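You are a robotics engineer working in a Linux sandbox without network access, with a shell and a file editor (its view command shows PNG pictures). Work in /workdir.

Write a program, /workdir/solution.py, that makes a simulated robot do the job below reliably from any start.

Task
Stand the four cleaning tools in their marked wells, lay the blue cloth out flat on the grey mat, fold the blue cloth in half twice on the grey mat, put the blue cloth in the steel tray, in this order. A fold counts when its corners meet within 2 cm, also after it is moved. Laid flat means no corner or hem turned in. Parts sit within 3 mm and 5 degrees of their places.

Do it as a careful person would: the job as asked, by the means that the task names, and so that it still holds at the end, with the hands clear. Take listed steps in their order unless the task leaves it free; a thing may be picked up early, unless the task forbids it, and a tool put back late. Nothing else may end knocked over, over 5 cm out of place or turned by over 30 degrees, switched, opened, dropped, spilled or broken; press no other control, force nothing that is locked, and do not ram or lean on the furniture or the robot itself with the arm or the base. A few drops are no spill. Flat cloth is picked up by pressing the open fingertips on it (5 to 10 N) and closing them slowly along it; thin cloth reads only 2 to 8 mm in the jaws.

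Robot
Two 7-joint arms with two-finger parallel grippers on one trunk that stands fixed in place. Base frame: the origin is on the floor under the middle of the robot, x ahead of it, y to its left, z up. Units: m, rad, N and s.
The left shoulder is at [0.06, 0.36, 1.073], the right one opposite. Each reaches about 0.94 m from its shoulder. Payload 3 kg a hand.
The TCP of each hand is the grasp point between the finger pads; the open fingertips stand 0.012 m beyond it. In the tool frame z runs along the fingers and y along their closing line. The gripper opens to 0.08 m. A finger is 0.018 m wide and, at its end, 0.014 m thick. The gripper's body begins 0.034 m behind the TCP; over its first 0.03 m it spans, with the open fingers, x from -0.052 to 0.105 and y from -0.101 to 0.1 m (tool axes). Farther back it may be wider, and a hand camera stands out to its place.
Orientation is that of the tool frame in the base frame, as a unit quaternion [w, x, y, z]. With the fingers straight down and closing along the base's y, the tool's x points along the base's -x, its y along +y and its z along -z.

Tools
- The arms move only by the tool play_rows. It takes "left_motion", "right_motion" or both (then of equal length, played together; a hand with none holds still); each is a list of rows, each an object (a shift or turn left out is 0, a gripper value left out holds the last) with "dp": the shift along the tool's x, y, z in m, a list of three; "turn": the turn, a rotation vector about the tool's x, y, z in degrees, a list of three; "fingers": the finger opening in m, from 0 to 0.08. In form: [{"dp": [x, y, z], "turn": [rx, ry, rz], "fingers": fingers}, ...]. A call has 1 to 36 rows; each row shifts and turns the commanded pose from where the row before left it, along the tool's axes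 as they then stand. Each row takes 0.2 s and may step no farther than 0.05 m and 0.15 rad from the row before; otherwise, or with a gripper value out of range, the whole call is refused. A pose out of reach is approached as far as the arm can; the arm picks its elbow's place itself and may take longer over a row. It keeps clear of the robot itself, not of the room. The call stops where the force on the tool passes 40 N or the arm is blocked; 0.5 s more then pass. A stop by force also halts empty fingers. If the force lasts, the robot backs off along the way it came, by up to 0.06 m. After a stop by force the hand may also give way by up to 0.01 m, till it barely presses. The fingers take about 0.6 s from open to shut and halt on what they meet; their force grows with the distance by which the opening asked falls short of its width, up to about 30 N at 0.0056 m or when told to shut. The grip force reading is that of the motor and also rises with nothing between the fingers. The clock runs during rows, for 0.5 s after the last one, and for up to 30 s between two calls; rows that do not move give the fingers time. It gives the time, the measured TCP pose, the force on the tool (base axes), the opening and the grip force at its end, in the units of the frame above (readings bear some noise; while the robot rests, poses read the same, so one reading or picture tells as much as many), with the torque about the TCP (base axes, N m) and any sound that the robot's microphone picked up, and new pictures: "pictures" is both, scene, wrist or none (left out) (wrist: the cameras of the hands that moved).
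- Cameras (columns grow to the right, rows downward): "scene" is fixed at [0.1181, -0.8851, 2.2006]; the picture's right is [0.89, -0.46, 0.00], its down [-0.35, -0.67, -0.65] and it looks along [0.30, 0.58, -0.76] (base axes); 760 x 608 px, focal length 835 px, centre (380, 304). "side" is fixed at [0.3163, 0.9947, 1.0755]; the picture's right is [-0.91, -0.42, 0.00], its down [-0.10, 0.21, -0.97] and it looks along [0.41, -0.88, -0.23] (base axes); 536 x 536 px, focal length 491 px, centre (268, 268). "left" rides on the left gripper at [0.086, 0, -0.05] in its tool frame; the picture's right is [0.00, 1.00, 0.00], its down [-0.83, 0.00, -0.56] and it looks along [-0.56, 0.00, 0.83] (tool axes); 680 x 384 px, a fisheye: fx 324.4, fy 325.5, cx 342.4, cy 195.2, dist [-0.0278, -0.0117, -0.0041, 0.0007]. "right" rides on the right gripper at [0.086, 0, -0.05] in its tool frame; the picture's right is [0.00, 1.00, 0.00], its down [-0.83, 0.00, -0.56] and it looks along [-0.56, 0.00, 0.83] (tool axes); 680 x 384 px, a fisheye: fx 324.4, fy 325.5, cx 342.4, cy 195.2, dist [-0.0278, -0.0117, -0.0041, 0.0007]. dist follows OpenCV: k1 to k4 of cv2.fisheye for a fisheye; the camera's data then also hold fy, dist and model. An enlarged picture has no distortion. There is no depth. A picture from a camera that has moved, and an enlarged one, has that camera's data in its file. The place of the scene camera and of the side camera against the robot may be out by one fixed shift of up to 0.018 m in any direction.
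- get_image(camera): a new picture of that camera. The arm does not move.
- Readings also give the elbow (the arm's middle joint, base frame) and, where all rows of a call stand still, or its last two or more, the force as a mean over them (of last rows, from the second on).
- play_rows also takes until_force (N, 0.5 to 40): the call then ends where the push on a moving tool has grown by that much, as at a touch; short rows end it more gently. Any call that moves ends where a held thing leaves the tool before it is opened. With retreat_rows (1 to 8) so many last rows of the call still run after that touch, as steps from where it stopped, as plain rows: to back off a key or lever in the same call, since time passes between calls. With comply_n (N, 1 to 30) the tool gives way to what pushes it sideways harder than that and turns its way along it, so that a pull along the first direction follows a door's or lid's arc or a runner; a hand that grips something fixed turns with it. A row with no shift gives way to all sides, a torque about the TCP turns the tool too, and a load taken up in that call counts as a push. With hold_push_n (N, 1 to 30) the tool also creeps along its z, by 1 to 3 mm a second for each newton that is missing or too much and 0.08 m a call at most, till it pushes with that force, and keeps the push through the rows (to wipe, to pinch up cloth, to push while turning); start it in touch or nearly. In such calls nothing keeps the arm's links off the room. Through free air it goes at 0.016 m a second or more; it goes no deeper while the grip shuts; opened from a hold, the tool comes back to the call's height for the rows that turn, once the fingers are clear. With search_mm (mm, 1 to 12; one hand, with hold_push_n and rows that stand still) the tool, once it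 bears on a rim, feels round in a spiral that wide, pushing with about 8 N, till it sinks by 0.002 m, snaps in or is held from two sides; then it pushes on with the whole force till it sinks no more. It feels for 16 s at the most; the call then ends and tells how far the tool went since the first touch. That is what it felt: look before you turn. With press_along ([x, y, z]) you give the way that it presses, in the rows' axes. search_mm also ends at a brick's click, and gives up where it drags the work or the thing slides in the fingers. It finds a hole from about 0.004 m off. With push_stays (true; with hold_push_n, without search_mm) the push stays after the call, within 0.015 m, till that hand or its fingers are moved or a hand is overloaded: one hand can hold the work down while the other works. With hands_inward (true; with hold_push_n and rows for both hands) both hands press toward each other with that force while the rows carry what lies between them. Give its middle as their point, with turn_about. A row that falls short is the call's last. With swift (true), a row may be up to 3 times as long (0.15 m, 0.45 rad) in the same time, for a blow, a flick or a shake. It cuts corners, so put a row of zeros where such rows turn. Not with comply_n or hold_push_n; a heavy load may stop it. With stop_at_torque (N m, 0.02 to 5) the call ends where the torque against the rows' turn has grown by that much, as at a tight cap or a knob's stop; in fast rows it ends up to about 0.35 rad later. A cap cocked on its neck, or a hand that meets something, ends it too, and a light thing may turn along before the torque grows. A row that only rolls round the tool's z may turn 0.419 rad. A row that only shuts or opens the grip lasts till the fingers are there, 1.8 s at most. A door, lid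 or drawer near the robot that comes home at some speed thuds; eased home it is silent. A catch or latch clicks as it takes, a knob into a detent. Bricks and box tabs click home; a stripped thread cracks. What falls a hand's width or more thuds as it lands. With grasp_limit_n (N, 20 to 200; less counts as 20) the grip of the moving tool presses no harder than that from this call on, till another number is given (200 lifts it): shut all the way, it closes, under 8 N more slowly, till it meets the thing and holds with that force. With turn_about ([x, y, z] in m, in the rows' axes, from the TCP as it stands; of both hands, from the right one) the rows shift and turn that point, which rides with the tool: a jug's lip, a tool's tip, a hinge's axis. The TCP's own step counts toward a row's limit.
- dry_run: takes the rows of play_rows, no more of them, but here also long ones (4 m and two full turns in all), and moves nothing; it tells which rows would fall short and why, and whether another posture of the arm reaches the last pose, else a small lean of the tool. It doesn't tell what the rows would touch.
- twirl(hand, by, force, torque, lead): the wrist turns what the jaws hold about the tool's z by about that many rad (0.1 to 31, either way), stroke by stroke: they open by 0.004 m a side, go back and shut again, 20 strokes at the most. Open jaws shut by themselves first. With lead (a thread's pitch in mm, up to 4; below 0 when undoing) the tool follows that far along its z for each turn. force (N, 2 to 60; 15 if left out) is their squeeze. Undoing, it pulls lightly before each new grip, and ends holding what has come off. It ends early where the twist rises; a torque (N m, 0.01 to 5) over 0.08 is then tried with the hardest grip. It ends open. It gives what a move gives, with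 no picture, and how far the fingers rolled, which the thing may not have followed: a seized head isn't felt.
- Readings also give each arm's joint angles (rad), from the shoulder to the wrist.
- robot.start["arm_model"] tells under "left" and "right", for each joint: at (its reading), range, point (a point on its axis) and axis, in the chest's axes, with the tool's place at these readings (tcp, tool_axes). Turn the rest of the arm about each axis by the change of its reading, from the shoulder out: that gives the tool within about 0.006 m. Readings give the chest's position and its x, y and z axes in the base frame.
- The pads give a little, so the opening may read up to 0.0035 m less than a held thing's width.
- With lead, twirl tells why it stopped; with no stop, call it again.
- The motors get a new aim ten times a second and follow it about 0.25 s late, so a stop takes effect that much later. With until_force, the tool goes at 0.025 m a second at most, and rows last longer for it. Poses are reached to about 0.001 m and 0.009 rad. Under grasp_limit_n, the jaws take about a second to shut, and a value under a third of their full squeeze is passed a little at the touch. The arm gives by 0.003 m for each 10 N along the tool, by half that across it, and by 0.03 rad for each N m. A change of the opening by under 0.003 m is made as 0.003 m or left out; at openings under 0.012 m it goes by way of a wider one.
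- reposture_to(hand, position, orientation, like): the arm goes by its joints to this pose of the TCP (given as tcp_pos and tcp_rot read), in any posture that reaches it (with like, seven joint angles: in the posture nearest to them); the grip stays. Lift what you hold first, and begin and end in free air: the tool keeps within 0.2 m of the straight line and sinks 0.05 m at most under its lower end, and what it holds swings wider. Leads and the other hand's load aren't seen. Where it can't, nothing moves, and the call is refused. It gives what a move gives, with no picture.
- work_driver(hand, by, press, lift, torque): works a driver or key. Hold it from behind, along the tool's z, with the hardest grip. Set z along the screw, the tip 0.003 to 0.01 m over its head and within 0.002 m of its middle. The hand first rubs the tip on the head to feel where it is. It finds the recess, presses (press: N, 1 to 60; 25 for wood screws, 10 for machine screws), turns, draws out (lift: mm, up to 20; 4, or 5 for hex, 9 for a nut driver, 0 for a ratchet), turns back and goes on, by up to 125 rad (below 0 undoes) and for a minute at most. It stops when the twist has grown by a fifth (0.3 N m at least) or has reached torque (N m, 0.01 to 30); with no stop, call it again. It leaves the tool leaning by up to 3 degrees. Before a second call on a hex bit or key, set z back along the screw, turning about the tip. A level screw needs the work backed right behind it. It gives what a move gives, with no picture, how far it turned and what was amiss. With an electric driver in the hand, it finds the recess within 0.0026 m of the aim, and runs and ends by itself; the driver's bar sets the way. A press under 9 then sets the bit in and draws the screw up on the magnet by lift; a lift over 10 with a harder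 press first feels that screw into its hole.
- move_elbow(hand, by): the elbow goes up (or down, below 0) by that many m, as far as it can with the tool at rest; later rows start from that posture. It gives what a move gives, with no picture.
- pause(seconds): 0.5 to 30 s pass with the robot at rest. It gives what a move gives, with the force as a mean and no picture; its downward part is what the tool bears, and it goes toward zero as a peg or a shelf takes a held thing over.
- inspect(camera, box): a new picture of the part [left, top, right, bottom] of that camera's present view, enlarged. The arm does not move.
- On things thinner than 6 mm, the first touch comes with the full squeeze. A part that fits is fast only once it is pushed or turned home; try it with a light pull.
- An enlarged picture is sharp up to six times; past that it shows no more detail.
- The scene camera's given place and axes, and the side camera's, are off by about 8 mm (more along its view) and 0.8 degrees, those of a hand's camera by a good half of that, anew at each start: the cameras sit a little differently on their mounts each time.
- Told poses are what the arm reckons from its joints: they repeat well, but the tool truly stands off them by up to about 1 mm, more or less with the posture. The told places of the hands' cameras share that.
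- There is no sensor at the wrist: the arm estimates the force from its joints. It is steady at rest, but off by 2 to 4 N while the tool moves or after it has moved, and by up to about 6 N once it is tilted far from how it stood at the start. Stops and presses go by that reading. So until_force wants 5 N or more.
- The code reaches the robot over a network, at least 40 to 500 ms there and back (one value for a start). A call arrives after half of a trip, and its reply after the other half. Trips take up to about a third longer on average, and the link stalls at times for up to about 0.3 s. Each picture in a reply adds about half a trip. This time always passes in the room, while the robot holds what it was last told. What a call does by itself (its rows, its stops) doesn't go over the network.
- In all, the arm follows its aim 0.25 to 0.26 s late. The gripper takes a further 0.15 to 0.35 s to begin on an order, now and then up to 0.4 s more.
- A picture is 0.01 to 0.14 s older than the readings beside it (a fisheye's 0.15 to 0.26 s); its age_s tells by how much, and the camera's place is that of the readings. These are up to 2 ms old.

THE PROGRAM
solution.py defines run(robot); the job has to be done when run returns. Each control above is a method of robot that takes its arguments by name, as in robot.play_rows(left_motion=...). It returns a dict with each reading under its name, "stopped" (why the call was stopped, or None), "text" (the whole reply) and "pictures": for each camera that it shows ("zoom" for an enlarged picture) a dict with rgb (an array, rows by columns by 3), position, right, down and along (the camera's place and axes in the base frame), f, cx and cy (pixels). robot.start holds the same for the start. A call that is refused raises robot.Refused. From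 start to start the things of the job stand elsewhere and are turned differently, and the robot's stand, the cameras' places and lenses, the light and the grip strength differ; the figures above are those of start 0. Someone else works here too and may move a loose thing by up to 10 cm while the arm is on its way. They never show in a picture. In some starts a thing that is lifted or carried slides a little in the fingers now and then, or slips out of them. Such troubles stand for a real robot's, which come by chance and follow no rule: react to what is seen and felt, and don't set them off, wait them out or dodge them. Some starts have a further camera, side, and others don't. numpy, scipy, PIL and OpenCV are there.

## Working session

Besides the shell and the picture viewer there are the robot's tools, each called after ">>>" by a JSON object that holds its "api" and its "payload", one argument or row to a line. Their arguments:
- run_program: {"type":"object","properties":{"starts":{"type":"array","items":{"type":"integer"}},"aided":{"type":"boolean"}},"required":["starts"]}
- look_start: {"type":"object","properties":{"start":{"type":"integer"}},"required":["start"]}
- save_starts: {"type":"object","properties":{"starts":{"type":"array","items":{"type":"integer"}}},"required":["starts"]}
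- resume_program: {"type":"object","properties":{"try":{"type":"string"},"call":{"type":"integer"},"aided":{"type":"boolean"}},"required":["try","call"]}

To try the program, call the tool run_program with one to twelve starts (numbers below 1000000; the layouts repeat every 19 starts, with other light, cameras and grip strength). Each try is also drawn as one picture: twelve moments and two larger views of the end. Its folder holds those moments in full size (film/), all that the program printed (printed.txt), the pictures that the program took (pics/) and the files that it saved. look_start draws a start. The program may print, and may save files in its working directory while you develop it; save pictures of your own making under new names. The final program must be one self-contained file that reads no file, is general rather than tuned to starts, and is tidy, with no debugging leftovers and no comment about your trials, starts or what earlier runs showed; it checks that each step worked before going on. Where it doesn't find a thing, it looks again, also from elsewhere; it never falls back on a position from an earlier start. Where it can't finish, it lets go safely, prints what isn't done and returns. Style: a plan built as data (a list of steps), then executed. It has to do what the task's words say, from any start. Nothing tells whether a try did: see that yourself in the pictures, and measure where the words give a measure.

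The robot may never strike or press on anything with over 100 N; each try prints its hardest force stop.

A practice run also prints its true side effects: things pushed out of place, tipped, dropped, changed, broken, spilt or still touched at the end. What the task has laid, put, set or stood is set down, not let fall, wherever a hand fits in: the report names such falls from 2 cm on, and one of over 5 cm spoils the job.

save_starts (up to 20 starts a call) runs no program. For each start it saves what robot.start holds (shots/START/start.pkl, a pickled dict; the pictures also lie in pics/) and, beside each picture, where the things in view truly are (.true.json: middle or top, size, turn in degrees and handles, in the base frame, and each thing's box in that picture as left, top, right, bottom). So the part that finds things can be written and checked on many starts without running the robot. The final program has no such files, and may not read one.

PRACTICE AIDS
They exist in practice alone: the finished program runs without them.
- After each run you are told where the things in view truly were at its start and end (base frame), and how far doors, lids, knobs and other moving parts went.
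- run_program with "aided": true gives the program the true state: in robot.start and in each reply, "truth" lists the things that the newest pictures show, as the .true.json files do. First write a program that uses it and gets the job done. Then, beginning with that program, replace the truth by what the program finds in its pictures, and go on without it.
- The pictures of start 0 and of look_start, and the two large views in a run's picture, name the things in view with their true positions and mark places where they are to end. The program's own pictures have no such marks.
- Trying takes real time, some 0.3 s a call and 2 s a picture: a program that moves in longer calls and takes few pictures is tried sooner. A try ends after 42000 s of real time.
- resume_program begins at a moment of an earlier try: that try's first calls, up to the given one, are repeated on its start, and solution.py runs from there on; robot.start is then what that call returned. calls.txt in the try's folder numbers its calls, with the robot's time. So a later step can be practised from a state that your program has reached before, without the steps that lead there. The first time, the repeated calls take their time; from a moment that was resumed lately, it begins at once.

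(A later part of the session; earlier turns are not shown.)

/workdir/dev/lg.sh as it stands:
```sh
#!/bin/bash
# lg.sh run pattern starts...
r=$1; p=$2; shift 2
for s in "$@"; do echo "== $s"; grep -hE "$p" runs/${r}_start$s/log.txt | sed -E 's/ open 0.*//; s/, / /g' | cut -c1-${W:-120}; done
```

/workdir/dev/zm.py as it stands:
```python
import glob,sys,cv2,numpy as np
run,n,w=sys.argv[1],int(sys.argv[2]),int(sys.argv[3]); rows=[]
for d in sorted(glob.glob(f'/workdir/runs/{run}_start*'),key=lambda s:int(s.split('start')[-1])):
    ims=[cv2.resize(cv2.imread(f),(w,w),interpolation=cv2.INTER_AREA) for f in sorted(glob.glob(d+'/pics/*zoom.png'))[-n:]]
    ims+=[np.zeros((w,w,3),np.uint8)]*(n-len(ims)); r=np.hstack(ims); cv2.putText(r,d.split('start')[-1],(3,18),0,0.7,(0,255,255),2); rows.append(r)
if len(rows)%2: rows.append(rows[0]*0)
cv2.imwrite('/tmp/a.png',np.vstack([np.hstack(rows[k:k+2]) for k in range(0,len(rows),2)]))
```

>>> {"api": "run_program", "payload": {
  "starts": [0,1,2,3,4,5,6,7,8,9,11,14],
  "aided": true
}}

```text
start 0: the program ran to its end; ended at 163 s after 64 calls; force stops 0; side effects: none; picture: runs/021_start0/film.png
truly, at the start (base frame, m): dust blower middle [0.562, 0.526, 0.797], turned 94.0 degrees; dropper bottle middle [0.863, 0.533, 0.785], turned 16.0 degrees; swab tube middle [0.635, 0.5, 0.789], turned -106.0 degrees; lens brush middle [0.76, 0.489, 0.791], turned -67.0 degrees; blue cloth middle [0.635, -0.203, 0.746], its own corners [[0.568, -0.313, 0.741], [0.723, -0.351, 0.741], [0.626, -0.121, 0.749], [0.561, -0.05, 0.741]], 51% lying open; grey mat top [0.718, 0.165, 0.742], turned -90.0 degrees; steel tray top [0.863, -0.16, 0.744], turned -90.0 degrees
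truly, at the end (base frame, m): dust blower middle [0.562, 0.526, 0.797], turned 94.0 degrees; dropper bottle middle [0.863, 0.533, 0.785], turned 16.0 degrees; swab tube middle [0.635, 0.5, 0.789], turned -106.0 degrees; lens brush middle [0.76, 0.489, 0.791], turned -67.0 degrees; blue cloth middle [0.643, 0.104, 0.746], its own corners [[0.695, 0.108, 0.768], [0.651, 0.198, 0.749], [0.659, 0.197, 0.744], [0.652, 0.194, 0.744]], 27% lying open; grey mat top [0.718, 0.165, 0.742], turned -90.0 degrees; steel tray top [0.863, -0.16, 0.744], turned -90.0 degrees; steel tray middle [0.863, -0.16, 0.752], turned -90.0 degrees; thumb nut middle [0.718, 0.698, 0.746], turned 90.0 degrees

start 1: the program ran to its end; ended at 141 s after 59 calls; force stops 0; side effects: none; picture: runs/021_start1/film.png
truly, at the start (base frame, m): dust blower middle [0.792, 0.562, 0.797], turned 124.0 degrees; dropper bottle middle [0.695, 0.59, 0.785], turned -121.0 degrees; swab tube middle [0.73, 0.542, 0.789], turned -91.0 degrees; lens brush middle [0.694, 0.522, 0.791], turned -84.0 degrees; blue cloth middle [0.565, -0.153, 0.746], its own corners [[0.492, -0.26, 0.741], [0.644, -0.306, 0.741], [0.561, -0.072, 0.749], [0.501, 0.004, 0.741]], 51% lying open; grey mat top [0.668, 0.215, 0.742], turned -90.0 degrees; steel tray top [0.813, -0.11, 0.744], turned -90.0 degrees; steel tray middle [0.813, -0.11, 0.752], turned -90.0 degrees
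truly, at the end (base frame, m): dust blower middle [0.792, 0.562, 0.797], turned 124.0 degrees; dropper bottle middle [0.695, 0.59, 0.785], turned -121.0 degrees; swab tube middle [0.73, 0.542, 0.789], turned -91.0 degrees; lens brush middle [0.694, 0.522, 0.791], turned -84.0 degrees; blue cloth middle [0.8, -0.102, 0.748], its own corners [[0.855, -0.034, 0.747], [0.834, -0.02, 0.749], [0.841, -0.017, 0.748], [0.842, -0.018, 0.747]], 27% lying open; grey mat top [0.668, 0.215, 0.742], turned -90.0 degrees; steel tray top [0.813, -0.11, 0.744], turned -90.0 degrees; steel tray middle [0.813, -0.11, 0.752], turned -90.0 degrees; thumb nut middle [0.668, 0.748, 0.746], turned 90.0 degrees; leaflet middle [0.982, 0.278, 0.873], turned -82.0 degrees

start 2: the program ran to its end; ended at 167 s after 63 calls; force stops 0; side effects: none; picture: runs/021_start2/film.png
truly, at the start (base frame, m): dust blower middle [0.591, 0.404, 0.797], turned 59.0 degrees; dropper bottle middle [0.826, 0.402, 0.785], turned -64.0 degrees; swab tube middle [0.75, 0.365, 0.789], turned -91.0 degrees; lens brush middle [0.688, 0.413, 0.791], turned -91.0 degrees; blue cloth middle [0.591, -0.299, 0.746], its own corners [[0.503, -0.394, 0.741], [0.647, -0.462, 0.741], [0.598, -0.218, 0.75], [0.55, -0.134, 0.741]], 50% lying open; grey mat top [0.718, 0.065, 0.742], turned -90.0 degrees; steel tray top [0.863, -0.26, 0.744], turned -90.0 degrees
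truly, at the end (base frame, m): dust blower middle [0.591, 0.404, 0.797], turned 59.0 degrees; dropper bottle middle [0.826, 0.402, 0.785], turned -64.0 degrees; swab tube middle [0.75, 0.365, 0.789], turned -91.0 degrees; lens brush middle [0.688, 0.413, 0.791], turned -91.0 degrees; blue cloth middle [0.616, 0.057, 0.746], its own corners [[0.718, 0.061, 0.743], [0.619, 0.065, 0.752], [0.671, 0.137, 0.748], [0.668, 0.14, 0.748]], 32% lying open; grey mat top [0.718, 0.065, 0.742], turned -90.0 degrees; steel tray top [0.863, -0.26, 0.744], turned -90.0 degrees; steel tray middle [0.863, -0.26, 0.752], turned -90.0 degrees; thumb nut middle [0.718, 0.598, 0.746], turned 90.0 degrees

start 3: the program ran to its end; ended at 145 s after 59 calls; force stops 0; side effects: none; picture: runs/021_start3/film.png
truly, at the start (base frame, m): dust blower middle [0.575, 0.518, 0.797], turned 129.0 degrees; dropper bottle middle [0.842, 0.517, 0.785], turned 152.0 degrees; swab tube middle [0.763, 0.512, 0.789], turned -84.0 degrees; lens brush middle [0.635, 0.493, 0.791], turned -96.0 degrees; blue cloth middle [0.601, -0.191, 0.746], its own corners [[0.514, -0.286, 0.741], [0.659, -0.353, 0.741], [0.609, -0.109, 0.749], [0.559, -0.026, 0.741]], 51% lying open; grey mat top [0.718, 0.165, 0.742], turned -90.0 degrees; steel tray top [0.863, -0.16, 0.744], turned -90.0 degrees; steel tray middle [0.863, -0.16, 0.752], turned -90.0 degrees
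truly, at the end (base frame, m): dust blower middle [0.575, 0.518, 0.797], turned 129.0 degrees; dropper bottle middle [0.842, 0.517, 0.785], turned 152.0 degrees; swab tube middle [0.763, 0.512, 0.789], turned -84.0 degrees; lens brush middle [0.635, 0.493, 0.791], turned -96.0 degrees; blue cloth middle [0.828, -0.147, 0.75], its own corners [[0.902, -0.094, 0.745], [0.855, -0.059, 0.758], [0.851, -0.059, 0.757], [0.849, -0.062, 0.749]], 28% lying open; grey mat top [0.718, 0.165, 0.742], turned -90.0 degrees; steel tray top [0.863, -0.16, 0.744], turned -90.0 degrees; steel tray middle [0.863, -0.16, 0.752], turned -90.0 degrees; thumb nut middle [0.718, 0.698, 0.746], turned 90.0 degrees

start 4: the program ran to its end; ended at 150 s after 64 calls; force stops 0; side effects: none; picture: runs/021_start4/film.png
truly, at the start (base frame, m): dust blower middle [0.569, 0.405, 0.797], turned 84.0 degrees; dropper bottle middle [0.563, 0.329, 0.785], turned 33.0 degrees; swab tube middle [0.782, 0.365, 0.789], turned -86.0 degrees; lens brush middle [0.655, 0.413, 0.791], turned -71.0 degrees; blue cloth middle [0.621, -0.301, 0.746], its own corners [[0.561, -0.415, 0.741], [0.718, -0.443, 0.741], [0.607, -0.22, 0.749], [0.539, -0.152, 0.741]], 51% lying open; grey mat top [0.718, 0.065, 0.742], turned -90.0 degrees; steel tray top [0.863, -0.26, 0.744], turned -90.0 degrees; thumb nut middle [0.718, 0.598, 0.746], turned 90.0 degrees; thumb nut middle [0.788, 0.598, 0.746], turned 90.0 degrees
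truly, at the end (base frame, m): dust blower middle [0.569, 0.405, 0.797], turned 84.0 degrees; dropper bottle middle [0.563, 0.329, 0.785], turned 33.0 degrees; swab tube middle [0.782, 0.365, 0.789], turned -86.0 degrees; lens brush middle [0.655, 0.413, 0.791], turned -71.0 degrees; blue cloth middle [0.846, -0.248, 0.748], its own corners [[0.922, -0.196, 0.754], [0.9, -0.167, 0.746], [0.894, -0.168, 0.746], [0.89, -0.171, 0.745]], 28% lying open; grey mat top [0.718, 0.065, 0.742], turned -90.0 degrees; steel tray top [0.863, -0.26, 0.744], turned -90.0 degrees; steel tray middle [0.863, -0.26, 0.752], turned -90.0 degrees; thumb nut middle [0.718, 0.598, 0.746], turned 90.0 degrees

start 5: the program ran to its end; ended at 142 s after 61 calls; force stops 1, the hardest at 40 N; side effects: none; picture: runs/021_start5/film.png
truly, at the start (base frame, m): dust blower middle [0.397, 0.436, 0.797], turned -87.0 degrees; dropper bottle middle [0.774, 0.473, 0.785], turned 68.0 degrees; swab tube middle [0.562, 0.49, 0.789], turned -58.0 degrees; lens brush middle [0.464, 0.42, 0.791], turned -97.0 degrees; blue cloth middle [0.434, -0.216, 0.746], its own corners [[0.363, -0.328, 0.741], [0.521, -0.365, 0.741], [0.426, -0.135, 0.749], [0.362, -0.062, 0.741]], 51% lying open; grey mat top [0.568, 0.115, 0.742], turned -90.0 degrees; steel tray top [0.713, -0.21, 0.744], turned -90.0 degrees; steel tray middle [0.713, -0.21, 0.752], turned -90.0 degrees
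truly, at the end (base frame, m): dust blower middle [0.397, 0.436, 0.797], turned -87.0 degrees; dropper bottle middle [0.774, 0.473, 0.785], turned 68.0 degrees; swab tube middle [0.562, 0.49, 0.789], turned -58.0 degrees; lens brush middle [0.464, 0.42, 0.791], turned -97.0 degrees; blue cloth middle [0.511, 0.064, 0.746], its own corners [[0.532, 0.145, 0.762], [0.549, 0.1, 0.748], [0.535, 0.154, 0.747], [0.532, 0.151, 0.746]], 27% lying open; grey mat top [0.568, 0.115, 0.742], turned -90.0 degrees; steel tray top [0.713, -0.21, 0.744], turned -90.0 degrees; steel tray middle [0.713, -0.21, 0.752], turned -90.0 degrees; thumb nut middle [0.568, 0.648, 0.746], turned 90.0 degrees

start 6: the program ran to its end; ended at 162 s after 63 calls; force stops 0; side effects: none; picture: runs/021_start6/film.png
truly, at the start (base frame, m): dust blower middle [0.578, 0.46, 0.797], turned 70.0 degrees; dropper bottle middle [0.649, 0.495, 0.785], turned -121.0 degrees; swab tube middle [0.854, 0.47, 0.789], turned -86.0 degrees; lens brush middle [0.752, 0.453, 0.791], turned -117.0 degrees; blue cloth middle [0.628, -0.226, 0.746], its own corners [[0.56, -0.337, 0.741], [0.715, -0.374, 0.741], [0.619, -0.145, 0.749], [0.555, -0.073, 0.741]], 52% lying open; grey mat top [0.768, 0.115, 0.742], turned -90.0 degrees; steel tray top [0.913, -0.21, 0.744], turned -90.0 degrees; steel tray middle [0.913, -0.21, 0.752], turned -90.0 degrees
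truly, at the end (base frame, m): dust blower middle [0.578, 0.46, 0.797], turned 70.0 degrees; dropper bottle middle [0.649, 0.495, 0.785], turned -121.0 degrees; swab tube middle [0.854, 0.47, 0.789], turned -86.0 degrees; lens brush middle [0.752, 0.453, 0.791], turned -117.0 degrees; blue cloth middle [0.919, -0.217, 0.749], its own corners [[0.931, -0.298, 0.746], [0.92, -0.306, 0.754], [0.915, -0.304, 0.758], [0.917, -0.301, 0.768]], 27% lying open; grey mat top [0.768, 0.115, 0.742], turned -90.0 degrees; steel tray top [0.913, -0.21, 0.744], turned -90.0 degrees; steel tray middle [0.913, -0.21, 0.752], turned -90.0 degrees; leaflet middle [1.075, 0.167, 0.873], turned -90.0 degrees; thumb nut middle [0.768, 0.648, 0.746], turned 90.0 degrees

start 7: the program ran to its end; ended at 146 s after 62 calls; force stops 0; side effects: none; picture: runs/021_start7/film.png
truly, at the start (base frame, m): dust blower middle [0.524, 0.376, 0.797], turned -86.0 degrees; dropper bottle middle [0.614, 0.437, 0.785], turned 36.0 degrees; swab tube middle [0.744, 0.397, 0.789], turned -72.0 degrees; lens brush middle [0.681, 0.405, 0.791], turned -58.0 degrees; blue cloth middle [0.537, -0.288, 0.746], its own corners [[0.483, -0.405, 0.741], [0.641, -0.425, 0.741], [0.52, -0.208, 0.749], [0.447, -0.144, 0.741]], 51% lying open; grey mat top [0.618, 0.065, 0.742], turned -90.0 degrees; steel tray top [0.763, -0.26, 0.744], turned -90.0 degrees; steel tray middle [0.763, -0.26, 0.752], turned -90.0 degrees
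truly, at the end (base frame, m): dust blower middle [0.524, 0.376, 0.797], turned -86.0 degrees; dropper bottle middle [0.614, 0.437, 0.785], turned 36.0 degrees; swab tube middle [0.744, 0.397, 0.789], turned -72.0 degrees; lens brush middle [0.681, 0.405, 0.791], turned -58.0 degrees; blue cloth middle [0.759, -0.245, 0.759], its own corners [[0.653, -0.15, 0.74], [0.822, -0.335, 0.745], [0.824, -0.332, 0.748], [0.835, -0.301, 0.775]], 27% lying open; grey mat top [0.618, 0.065, 0.742], turned -90.0 degrees; steel tray top [0.763, -0.26, 0.744], turned -90.0 degrees; steel tray middle [0.763, -0.26, 0.752], turned -90.0 degrees; thumb nut middle [0.618, 0.598, 0.746], turned 90.0 degrees

start 8: the program ran to its end; ended at 149 s after 65 calls; force stops 0; side effects: none; picture: runs/021_start8/film.png
truly, at the start (base frame, m): dust blower middle [0.487, 0.431, 0.797], turned 128.0 degrees; dropper bottle middle [0.734, 0.407, 0.785], turned 43.0 degrees; swab tube middle [0.601, 0.435, 0.789], turned -103.0 degrees; lens brush middle [0.631, 0.381, 0.791], turned -92.0 degrees; blue cloth middle [0.497, -0.282, 0.746], its own corners [[0.449, -0.404, 0.741], [0.609, -0.413, 0.741], [0.475, -0.204, 0.749], [0.398, -0.144, 0.741]], 51% lying open; grey mat top [0.618, 0.065, 0.742], turned -90.0 degrees; steel tray top [0.763, -0.26, 0.744], turned -90.0 degrees; thumb nut middle [0.618, 0.598, 0.746], turned 90.0 degrees; steel tray middle [0.763, -0.26, 0.752], turned -90.0 degrees; thumb nut middle [0.688, 0.598, 0.746], turned 90.0 degrees; thumb nut middle [0.758, 0.598, 0.746], turned 90.0 degrees
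truly, at the end (base frame, m): dust blower middle [0.487, 0.431, 0.797], turned 128.0 degrees; dropper bottle middle [0.734, 0.407, 0.785], turned 43.0 degrees; swab tube middle [0.601, 0.435, 0.789], turned -103.0 degrees; lens brush middle [0.631, 0.381, 0.791], turned -92.0 degrees; blue cloth middle [0.697, -0.243, 0.754], its own corners [[0.649, -0.193, 0.749], [0.676, -0.138, 0.755], [0.836, -0.346, 0.758], [0.763, -0.178, 0.745]], 44% lying open; grey mat top [0.618, 0.065, 0.742], turned -90.0 degrees; steel tray top [0.765, -0.267, 0.744], turned -91.0 degrees; steel tray middle [0.765, -0.267, 0.752], turned -91.0 degrees; thumb nut middle [0.618, 0.598, 0.746], turned 90.0 degrees

start 9: the program ran to its end; ended at 135 s after 60 calls; force stops 0; side effects: none; picture: runs/021_start9/film.png
truly, at the start (base frame, m): dust blower middle [0.561, 0.563, 0.797], turned -99.0 degrees; dropper bottle middle [0.784, 0.497, 0.785], turned -113.0 degrees; swab tube middle [0.84, 0.432, 0.789], turned -56.0 degrees; lens brush middle [0.601, 0.491, 0.791], turned -64.0 degrees; blue cloth middle [0.548, -0.184, 0.746], its own corners [[0.459, -0.277, 0.741], [0.601, -0.348, 0.741], [0.558, -0.103, 0.749], [0.511, -0.019, 0.741]], 51% lying open; grey mat top [0.668, 0.165, 0.742], turned -90.0 degrees; steel tray top [0.813, -0.16, 0.744], turned -90.0 degrees; steel tray middle [0.813, -0.16, 0.752], turned -90.0 degrees; thumb nut middle [0.668, 0.698, 0.746], turned 90.0 degrees
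truly, at the end (base frame, m): dust blower middle [0.561, 0.563, 0.797], turned -99.0 degrees; dropper bottle middle [0.784, 0.497, 0.785], turned -113.0 degrees; swab tube middle [0.84, 0.432, 0.789], turned -56.0 degrees; lens brush middle [0.601, 0.491, 0.791], turned -64.0 degrees; blue cloth middle [0.828, -0.172, 0.752], its own corners [[0.908, -0.217, 0.745], [0.909, -0.231, 0.747], [0.902, -0.225, 0.764], [0.874, -0.059, 0.765]], 31% lying open; grey mat top [0.668, 0.165, 0.742], turned -90.0 degrees; steel tray top [0.813, -0.16, 0.744], turned -90.0 degrees; steel tray middle [0.813, -0.16, 0.752], turned -90.0 degrees; thumb nut middle [0.668, 0.698, 0.746], turned 90.0 degrees

start 11: the program ran to its end; ended at 142 s after 63 calls; force stops 0; side effects: none; picture: runs/021_start11/film.png
truly, at the start (base frame, m): dust blower middle [0.499, 0.408, 0.797], turned 115.0 degrees; dropper bottle middle [0.567, 0.418, 0.785], turned 75.0 degrees; swab tube middle [0.844, 0.401, 0.789], turned -60.0 degrees; lens brush middle [0.719, 0.486, 0.791], turned -106.0 degrees; blue cloth middle [0.551, -0.213, 0.746], its own corners [[0.476, -0.318, 0.741], [0.627, -0.367, 0.741], [0.552, -0.127, 0.746], [0.489, -0.054, 0.743]], 51% lying open; grey mat top [0.668, 0.115, 0.742], turned -90.0 degrees; steel tray top [0.813, -0.21, 0.744], turned -90.0 degrees; steel tray middle [0.813, -0.21, 0.752], turned -90.0 degrees; thumb nut middle [0.668, 0.648, 0.746], turned 90.0 degrees; thumb nut middle [0.738, 0.648, 0.746], turned 90.0 degrees
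truly, at the end (base frame, m): dust blower middle [0.499, 0.408, 0.797], turned 115.0 degrees; dropper bottle middle [0.567, 0.418, 0.785], turned 75.0 degrees; swab tube middle [0.844, 0.401, 0.789], turned -60.0 degrees; lens brush middle [0.719, 0.486, 0.791], turned -106.0 degrees; blue cloth middle [0.805, -0.208, 0.749], its own corners [[0.86, -0.17, 0.745], [0.884, -0.196, 0.745], [0.901, -0.213, 0.745], [0.898, -0.211, 0.746]], 27% lying open; grey mat top [0.668, 0.115, 0.742], turned -90.0 degrees; steel tray top [0.813, -0.21, 0.744], turned -90.0 degrees; steel tray middle [0.813, -0.21, 0.752], turned -90.0 degrees; thumb nut middle [0.668, 0.648, 0.746], turned 90.0 degrees

start 14: the program ran to its end; ended at 150 s after 60 calls; force stops 0; side effects: none; picture: runs/021_start14/film.png
truly, at the start (base frame, m): dust blower middle [0.789, 0.495, 0.797], turned -8.0 degrees; dropper bottle middle [0.702, 0.55, 0.785], turned 155.0 degrees; swab tube middle [0.646, 0.509, 0.789], turned -107.0 degrees; lens brush middle [0.524, 0.487, 0.791], turned -70.0 degrees; blue cloth middle [0.539, -0.182, 0.746], its own corners [[0.468, -0.293, 0.741], [0.624, -0.333, 0.741], [0.533, -0.1, 0.749], [0.469, -0.028, 0.741]], 51% lying open; grey mat top [0.618, 0.165, 0.742], turned -90.0 degrees; steel tray top [0.763, -0.16, 0.744], turned -90.0 degrees; thumb nut middle [0.618, 0.698, 0.746], turned 90.0 degrees; thumb nut middle [0.688, 0.698, 0.746], turned 90.0 degrees; steel tray middle [0.763, -0.16, 0.752], turned -90.0 degrees; thumb nut middle [0.758, 0.698, 0.746], turned 90.0 degrees
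truly, at the end (base frame, m): dust blower middle [0.789, 0.495, 0.797], turned -8.0 degrees; dropper bottle middle [0.702, 0.55, 0.785], turned 155.0 degrees; swab tube middle [0.646, 0.509, 0.789], turned -107.0 degrees; lens brush middle [0.524, 0.487, 0.791], turned -70.0 degrees; blue cloth middle [0.732, -0.141, 0.752], its own corners [[0.852, -0.243, 0.749], [0.799, -0.05, 0.765], [0.812, -0.086, 0.747], [0.669, -0.047, 0.779]], 37% lying open; grey mat top [0.618, 0.165, 0.742], turned -90.0 degrees; steel tray top [0.765, -0.165, 0.744], turned -91.0 degrees; steel tray middle [0.765, -0.165, 0.752], turned -91.0 degrees; thumb nut middle [0.618, 0.698, 0.746], turned 90.0 degrees; leaflet middle [0.921, 0.233, 0.873], turned -88.0 degrees
```

```bash
cd /workdir; W=100 dev/lg.sh 021 '^var|^GAPS|^REL (FOLD2|IRON2|slid|closed|mid|TRAY)|CRASH' 0 1 2 3 4 5 6 7 8 9 11 14; python3 dev/zm.py 021 3 210
```

```text
== 0
var (-1 1 0.045 0 1)
GAPS FOLD1 01 (4 4) 32 (5 5) max 278 278 z [0.745 0.746 0.747 0.747]
GAPS IRON1 01 (4 4) 32 (9 9) max 277 277 z [0.746 0.746 0.747 0.748]
REL closed u [-22 -22 4 -4] v [273 274 5 2] z [2 3 4 5] max 272
REL FOLD2 u [-32 -4 5 -3] v [100 -3 2 -1] z [21 9 3 3] max 107
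REL IRON2 u [-33 -6 -1 -8] v [106 6 12 10] z [22 6 1 1] max 104
REL closed3 u [-20 7 12 5] v [75 -21 -15 -16] z [26 6 1 1] max 102
REL mid u [-168 -212 -204 -211] v [268 358 357 354] z [25 6 1 1] max 102
REL TRAY u [-168 -212 -204 -211] v [268 358 357 354] z [25 6 1 1] max 102
== 1
var (-1 1 0.05 0 0)
GAPS FOLD1 01 (2 2) 32 (3 3) max 276 276 z [0.746 0.747 0.749 0.748]
GAPS IRON1 01 (2 2) 32 (3 3) max 276 276 z [0.747 0.747 0.749 0.747]
REL closed u [-12 -13 1 -1] v [266 268 -1 1] z [0 0 6 4] max 269
REL FOLD2 u [9 7 2 0] v [8 -2 0 0] z [5 3 2 1] max 12
REL closed3 u [0 -7 -12 -14] v [-3 -17 -14 -13] z [3 3 2 1] max 17
REL mid u [-151 -179 -177 -177] v [309 309 313 311] z [2 4 3 2] max 28
REL TRAY u [42 21 28 29] v [76 90 93 92] z [4 6 5 4] max 25
== 2
var (-1 1 0.045 0.006 1)
GAPS FOLD1 01 (1 2) 32 (4 4) max 277 277 z [0.746 0.748 0.746 0.746]
GAPS IRON1 01 (2 2) 32 (4 4) max 275 275 z [0.748 0.747 0.746 0.746]
REL closed u [-16 -19 2 -2] v [274 274 5 3] z [1 2 3 3] max 271
REL FOLD2 u [28 -54 1 -2] v [84 75 1 -1] z [0 12 4 3] max 93
REL IRON2 u [34 -62 -6 -9] v [97 87 17 13] z [0 10 5 5] max 97
REL closed3 u [47 -51 7 4] v [50 35 -32 -36] z [0 7 5 5] max 100
REL mid u [-145 -244 -192 -195] v [321 325 397 400] z [0 9 5 5] max 99
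REL TRAY u [-145 -244 -192 -195] v [321 325 397 400] z [0 9 5 5] max 99
== 3
var (-1 0 0.045 0.006 1)
GAPS FOLD1 01 (6 6) 32 (5 5) max 276 276 z [0.743 0.743 0.749 0.748]
REL closed u [-16 -15 3 -2] v [270 272 2 4] z [0 0 7 5] max 270
REL FOLD2 u [0 3 2 -2] v [21 0 -1 0] z [3 3 2 1] max 22
REL IRON2 u [7 1 1 -4] v [30 4 3 3] z [0 3 2 1] max 29
REL closed3 u [13 5 4 -1] v [22 -9 -10 -10] z [0 3 2 1] max 35
REL mid u [-132 -167 -168 -171] v [297 309 308 304] z [0 2 2 0] max 40
REL TRAY u [39 -8 -12 -14] v [66 101 101 98] z [2 15 14 6] max 63
== 4
var (-1 1 0.05 0.006 1)
GAPS FOLD1 01 (3 3) 32 (4 5) max 276 276 z [0.746 0.747 0.747 0.746]
GAPS IRON1 01 (1 1) 32 (5 5) max 275 275 z [0.747 0.748 0.745 0.745]
REL closed u [-11 -12 4 -3] v [265 268 0 0] z [6 5 2 2] max 269
REL FOLD2 u [7 7 2 -3] v [16 -4 0 0] z [17 1 0 0] max 26
REL IRON2 u [10 7 2 -2] v [16 1 5 6] z [14 1 0 0] max 21
REL closed3 u [8 -1 -6 -11] v [3 -21 -17 -16] z [10 1 0 0] max 29
REL mid u [-125 -155 -156 -159] v [312 327 322 318] z [10 1 0 0] max 36
REL TRAY u [59 37 31 27] v [64 93 92 89] z [11 3 3 2] max 42
== 5
var (-1 0 0.045 0 1)
GAPS FOLD1 01 (1 2) 32 (5 5) max 276 276 z [0.746 0.747 0.75 0.748]
REL closed u [-22 -18 3 -2] v [275 274 3 3] z [9 11 7 5] max 273
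REL FOLD2 u [-7 -19 2 -2] v [9 55 0 0] z [19 4 6 4] max 59
REL IRON2 u [-6 -18 2 -2] v [9 56 3 3] z [19 6 5 3] max 57
REL closed3 u [1 -10 9 5] v [-7 39 -13 -13] z [19 6 5 3] max 56
REL mid u [-181 -164 -178 -181] v [355 310 364 361] z [19 5 4 3] max 56
REL TRAY u [-181 -164 -178 -181] v [355 310 364 361] z [19 5 4 3] max 56
== 6
var (1 1 0.045 0 0 (0.04 0.03 0.002 -0.5 0.002 0.8))
GAPS FOLD1 01 (1 1) 32 (5 5) max 277 277 z [0.747 0.748 0.747 0.746]
GAPS IRON1 01 (4 4) 32 (7 7) max 275 275 z [0.748 0.748 0.746 0.746]
REL closed u [2 -1 -7 -18] v [-3 -2 261 262] z [4 4 26 22] max 266
REL FOLD2 u [3 -1 -6 -11] v [0 0 -2 6] z [0 1 3 5] max 16
REL slid u [7 3 -2 -8] v [-1 -1 -3 5] z [0 1 3 5] max 17
REL closed3 u [1 -3 -12 -9] v [-8 -12 -15 -4] z [-1 16 14 29] max 32
REL mid u [-18 -24 -32 -34] v [69 66 61 72] z [43 61 57 72] max 33
REL TRAY u [18 7 2 4] v [-88 -96 -94 -91] z [3 11 15 25] max 26
== 7
var (1 0 0.045 0 0 (0.04 0.03 0.006 0 0.002 0.8))
GAPS FOLD1 01 (3 3) 32 (4 5) max 277 277 z [0.743 0.744 0.749 0.748]
REL closed u [-1 2 -10 -17] v [1 -2 261 261] z [0 1 28 23] max 265
REL FOLD2 u [-2 1 -3 -6] v [1 -1 -5 4] z [0 0 5 7] max 10
REL slid u [1 3 -1 -2] v [1 -1 -5 5] z [0 0 5 6] max 10
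REL closed3 u [-2 3 0 -3] v [-13 11 7 21] z [0 12 6 28] max 44
REL mid u [-108 -36 -39 -40] v [91 65 60 74] z [-2 52 46 67] max 98
REL TRAY u [-110 59 61 72] v [110 -75 -72 -41] z [-3 2 5 32] max 251
== 8
var (1 1 0.05 0.006 0 (0.03 0.02 0.002 -0.5 0.002 0.8))
GAPS FOLD1 01 (0 1) 32 (4 5) max 276 276 z [0.747 0.748 0.749 0.748]
GAPS IRON1 01 (2 2) 32 (4 4) max 275 275 z [0.747 0.747 0.748 0.748]
REL closed u [1 0 -9 -14] v [-3 -3 266 265] z [4 4 0 0] max 269
REL FOLD2 u [1 -2 -3 38] v [-1 -1 -6 138] z [2 2 3 0] max 150
REL slid u [-7 -9 -15 30] v [-34 -35 -40 109] z [2 2 2 0] max 155
REL closed3 u [-2 -4 -11 36] v [-50 -51 -41 85] z [-1 -1 11 0] max 141
REL mid u [-152 -156 -45 -58] v [61 60 41 177] z [-2 -2 52 1] max 153
REL TRAY u [-114 -87 73 0] v [67 122 -86 82] z [6 12 15 2] max 262
== 9
var (1 0 0.05 0 0 (0.05 0.045 0.002 -0.5 0.001 0.8))
GAPS FOLD1 01 (1 2) 32 (7 7) max 276 276 z [0.744 0.746 0.746 0.745]
REL closed u [1 0 -10 -14] v [2 1 269 263] z [1 3 0 2] max 269
REL FOLD2 u [0 -1 -8 30] v [0 -3 -7 153] z [0 4 5 1] max 164
REL slid u [-5 -6 -13 24] v [-37 -38 -43 119] z [0 4 5 1] max 166
REL closed3 u [-4 -6 -12 33] v [-47 -50 -49 74] z [3 5 6 0] max 131
REL mid u [-28 -28 -33 -57] v [75 71 65 192] z [42 44 45 0] max 137
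REL TRAY u [95 96 89 61] v [-57 -71 -65 101] z [2 4 21 22] max 176
== 11
var (1 1 0.04 0 0 (0.04 0.069 0.002 -0.5 0.002 0.8))
GAPS FOLD1 01 (4 4) 32 (7 7) max 278 278 z [0.747 0.747 0.749 0.747]
GAPS IRON1 01 (4 4) 32 (7 7) max 276 276 z [0.746 0.746 0.747 0.747]
REL closed u [2 0 -5 -17] v [-2 0 266 264] z [2 3 22 22] max 269
REL FOLD2 u [1 -1 -1 -8] v [-1 1 -4 2] z [0 1 2 4] max 11
REL slid u [4 1 2 -7] v [-1 1 -3 3] z [0 1 2 4] max 12
REL closed3 u [-13 -16 -23 -31] v [-33 -32 -39 -37] z [-2 -1 -1 15] max 25
REL mid u [-86 -54 -35 -42] v [119 110 106 94] z [-2 11 36 62] max 82
REL TRAY u [47 71 88 85] v [40 14 -3 -1] z [2 2 2 3] max 59
== 14
var (1 0 0.045 0.006 0 (0.03 0.045 0.01 0 0.002 0.8))
GAPS FOLD1 01 (64 64) 32 (33 33) max 305 305 z [0.744 0.743 0.743 0.743]
REL closed u [-29 29 -7 -2] v [-10 16 288 256] z [1 0 0 5] max 299
REL FOLD2 u [-27 29 -4 16] v [-17 11 -1 167] z [2 0 5 0] max 189
REL slid u [-32 26 -8 13] v [-59 -30 -42 131] z [4 0 1 0] max 195
REL closed3 u [-24 27 -6 11] v [-45 -38 -50 122] z [10 0 3 0] max 172
REL mid u [-39 -15 -28 -132] v [54 107 75 211] z [51 11 31 0] max 189
REL TRAY u [89 36 49 -94] v [-83 110 74 113] z [6 22 4 36] max 270
```

View /tmp/a.png

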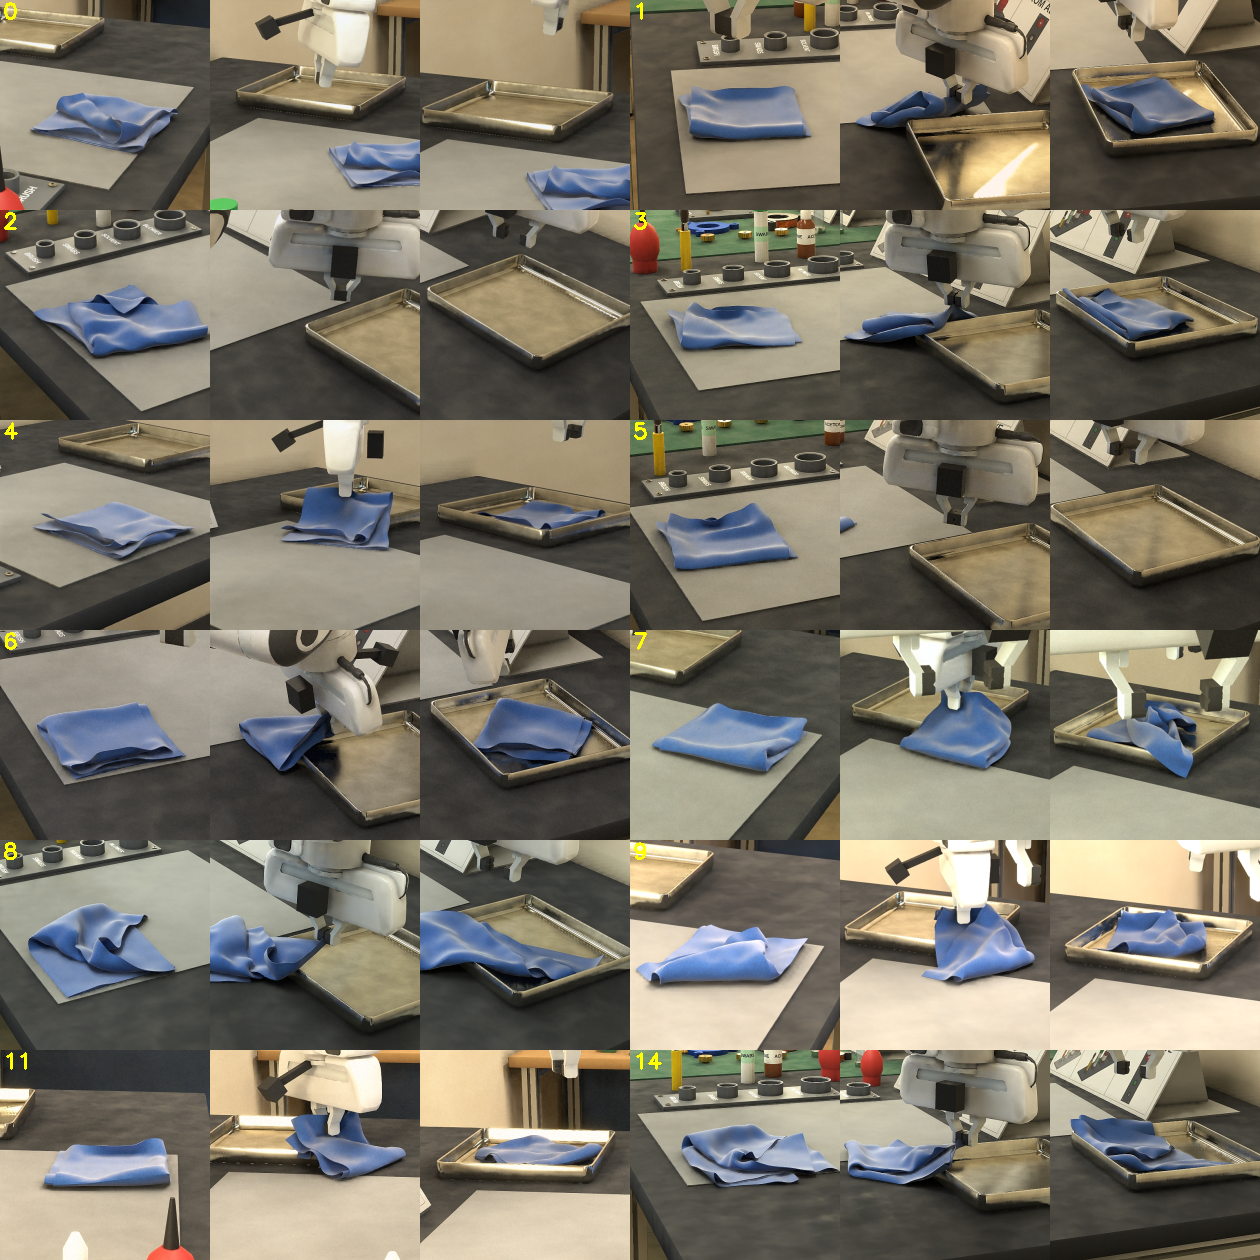

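```bash
cd /workdir; for d in runs/017_start* runs/019_start* runs/020_start* runs/021_start*; do echo "${d#runs/} $(grep -h '^var' $d/log.txt | head -n1 | cut -c5-32 | tr -d ' ') | $(grep -h ' scoop:' $d/log.txt | head -n1 | sed -E 's/.*, ([0-9.]+)\] F\[[^]]*, ([-0-9.]+)\] o([0-9.]+).*/z\1 F\2 o\3/') | $(grep -h '^REL closed ' $d/log.txt | sed -E 's/.* z (\[[^]]*\]).*/\1/; s/,//g') top $(grep -h '^REL top ' $d/log.txt | sed -E 's/.* z (\[[^]]*\]).*/\1/; s/,//g') F2 $(grep -hE '^REL FOLD2' $d/log.txt | sed -E 's/.*max ([0-9]+).*/\1/')"; done | sed 's/_start/ /'
```

```text
017 0 (1,0.069,0.04,8,0.069) | z0.7555 F8.7 o0.0035 | [3 4 19 21] top [2 4 101 101] F2 11
017 1 (1,0.069,0.04,25,0.03) | z0.7546 F7.5 o0.0039 | [12 12 16 20] top [7 8 113 112] F2 98
017 10 (-1,0.05,0.03,8,0.069) | z0.756 F8.0 o0.002 | [23 32 3 4] top [112 127 3 4] F2 25
017 11 (-1,0.069,0.05,25,0.069) | z0.7561 F8.4 o0.0045 | [0 0 19 13] top [79 78 19 13] F2 16
017 2 (1,0.05,0.04,8,0.03) | z0.7557 F7.8 o0.0037 | [4 5 18 9] top [4 5 104 96] F2 18
017 3 (1,0.069,0.03,25,0.069) | z0.7558 F6.9 o0.0017 | [0 0 29 14] top [0 0 79 0] F2 139
017 4 (1,0.05,0.03,8,0.05) | z0.7555 F7.8 o0.002 | [4 5 25 17] top [3 4 114 14] F2 200
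017 5 (1,0.069,0.04,25,0.02) | z0.7552 F9.1 o0.004 | [4 5 28 23] top [5 6 111 110] F2 10
017 6 (-1,0.069,0.04,8,0.069) | z0.7562 F8.6 o0.0027 | [13 6 0 8] top [96 85 0 8] F2 68
017 7 (-1,0.069,0.04,25,0.069) | z0.7559 F8.6 o0.0027 | [5 7 11 14] top [95 95 11 14] F2 35
017 8 (-1,0.05,0.04,8,0.069) | z0.7552 F7.9 o0.0081 | [29 34 7 6] top [100 109 7 6] F2 24
017 9 (-1,0.069,0.03,25,0.069) | z0.7592 F8.6 o0.0053 | [6 6 10 13] top [0 84 10 14] F2 130
019 0 (0.05,0.05,2,0.028,0,0) | z0.7556 F10.6 o0.0051 | [7 7 5 3] top [80 78 5 4] F2 18
019 1 (0.06,0.05,2,0.036,0,0) | z0.7544 F7.4 o0.0053 | [-1 -1 6 5] top [77 76 6 5] F2 16
019 11 (0.06,0.05,2,0.022,0,0) | z0.7558 F7.9 o0.0028 | [0 2 2 2] top [72 73 2 2] F2 16
019 14 (0.07,0.05,1,0.022,0,0) | z0.7559 F7.8 o0.0052 | [16 17 6 4] top [53 53 6 4] F2 24
019 2 (0.07,0.05,1.5,0.028,0.0 | z0.7557 F7.8 o0.0048 | [4 0 4 4] top [68 55 4 3] F2 33
019 3 (0.08,0.05,1.5,0.036,0.0 | z0.7555 F9.1 o0.0033 | [-2 -2 4 3] top [50 50 4 3] F2 99
019 4 (0.05,0,2,0.036,0,0) | z0.7555 F7.9 o0.0037 | [0 0 5 4] top [74 75 5 3] F2 18
019 5 (0.06,0,2,0.028,0,0) | z0.7555 F6.9 o0.003 | [4 0 6 4] top [74 66 6 4] F2 20
019 6 (0.07,0,1.5,0.036,0,-1) | z0.756 F6.2 o0.0037 | [5 0 5 4] top [71 65 5 3] F2 73
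019 7 (0.08,0,1.5,0.028,0,-1) | z0.756 F8.4 o0.003 | [9 1 3 3] top [64 55 2 2] F2 85
019 8 (0.05,0.05,1,0.028,0.04, | z0.7556 F8.8 o0.0084 | [4 3 6 4] top [75 73 6 4] F2 15
019 9 (0.06,0.05,1,0.036,0.04, | z0.7557 F6.7 o0.0035 | [8 7 3 3] top [69 72 3 3] F2 25
020 0 (1,0.05,0.0018,0.025,3, | z0.7556 F7.3 o0.0051 | [3 1 4 3] top [77 76 4 3] F2 19
020 1 (1,0.05,0.0012,0.069,5, | z0.7545 F6.6 o0.0067 | [3 1 6 5] top [76 74 5 4] F2 19
020 11 (-1,0.045,0.0018,0.069,3 | z0.7562 F8.8 o0.0022 | [-1 0 0 2] top [99 45 0 2] F2 111
020 14 (-1,0.05,0.0012,0.045,8, | z0.756 F9.1 o0.0041 | [19 0 0 0] top [104 55 0 0] F2 96
020 2 (1,0.055,0.0018,0.025,5, | z0.7558 F7.9 o0.0035 | [7 0 5 4] top [71 59 5 5] F2 30
020 3 (1,0.045,0.0018,0.045,3, | z0.7554 F9.2 o0.0046 | [0 3 6 4] top [79 80 6 4] F2 11
020 4 (1,0.05,0.0012,0.045,8, | z0.7555 F7.4 o0.0068 | [1 0 6 5] top [77 76 6 5] F2 14
020 5 (1,0.05,0.0018,0.069,3, | z0.7552 F9.0 o0.005 | [0 0 6 5] top [72 76 6 5] F2 9
020 6 (-1,0.05,0.0018,0.025,3, | z0.7559 F7.5 o0.0061 | [0 0 0 1] top [93 73 0 1] F2 41
020 7 (-1,0.05,0.0012,0.069,5, | z0.7559 F7.7 o0.0072 | [23 8 0 0] top [83 76 0 1] F2 13
020 8 (-1,0.055,0.0018,0.025,5 | z0.7556 F7.8 o0.0099 | [6 5 0 0] top [69 57 0 0] F2 31
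020 9 (-1,0.045,0.0018,0.045,3 | z0.7557 F7.9 o0.0084 | [3 0 0 1] top [98 60 0 1] F2 73
021 0 (-1,1,0.045,0,1) | z0.7555 F7.1 o0.0101 | [2 3 4 5] top [49 60 3 5] F2 107
021 1 (-1,1,0.05,0,0) | z0.7544 F7.4 o0.0069 | [0 0 6 4] top [76 76 6 5] F2 12
021 11 (1,1,0.04,0,0,(0.04,0. | z0.7559 F10.3 o0.0034 | [2 3 22 22] top [2 3 108 108] F2 11
021 14 (1,0,0.045,0.006,0,(0.0 | z0.7559 F8.2 o0.0025 | [1 0 0 5] top [1 0 83 9] F2 189
021 2 (-1,1,0.045,0.006,1) | z0.7557 F8.3 o0.009 | [1 2 3 3] top [32 60 3 3] F2 93
021 3 (-1,0,0.045,0.006,1) | z0.7555 F8.2 o0.004 | [0 0 7 5] top [98 75 6 4] F2 22
021 4 (-1,1,0.05,0.006,1) | z0.7554 F8.0 o0.0035 | [6 5 2 2] top [80 79 2 2] F2 26
021 5 (-1,0,0.045,0,1) | z0.7552 F7.1 o0.0106 | [9 11 7 5] top [87 53 7 5] F2 59
021 6 (1,1,0.045,0,0,(0.04,0 | z0.7558 F8.1 o0.0071 | [4 4 26 22] top [4 4 95 98] F2 16
021 7 (1,0,0.045,0,0,(0.04,0 | z0.7558 F6.4 o0.0075 | [0 1 28 23] top [0 1 93 96] F2 10
021 8 (1,1,0.05,0.006,0,(0.03 | z0.7553 F8.9 o0.0099 | [4 4 0 0] top [4 4 58 20] F2 150
021 9 (1,0,0.05,0,0,(0.05,0. | z0.7558 F8.3 o0.0095 | [1 3 0 2] top [1 3 58 20] F2 164
```

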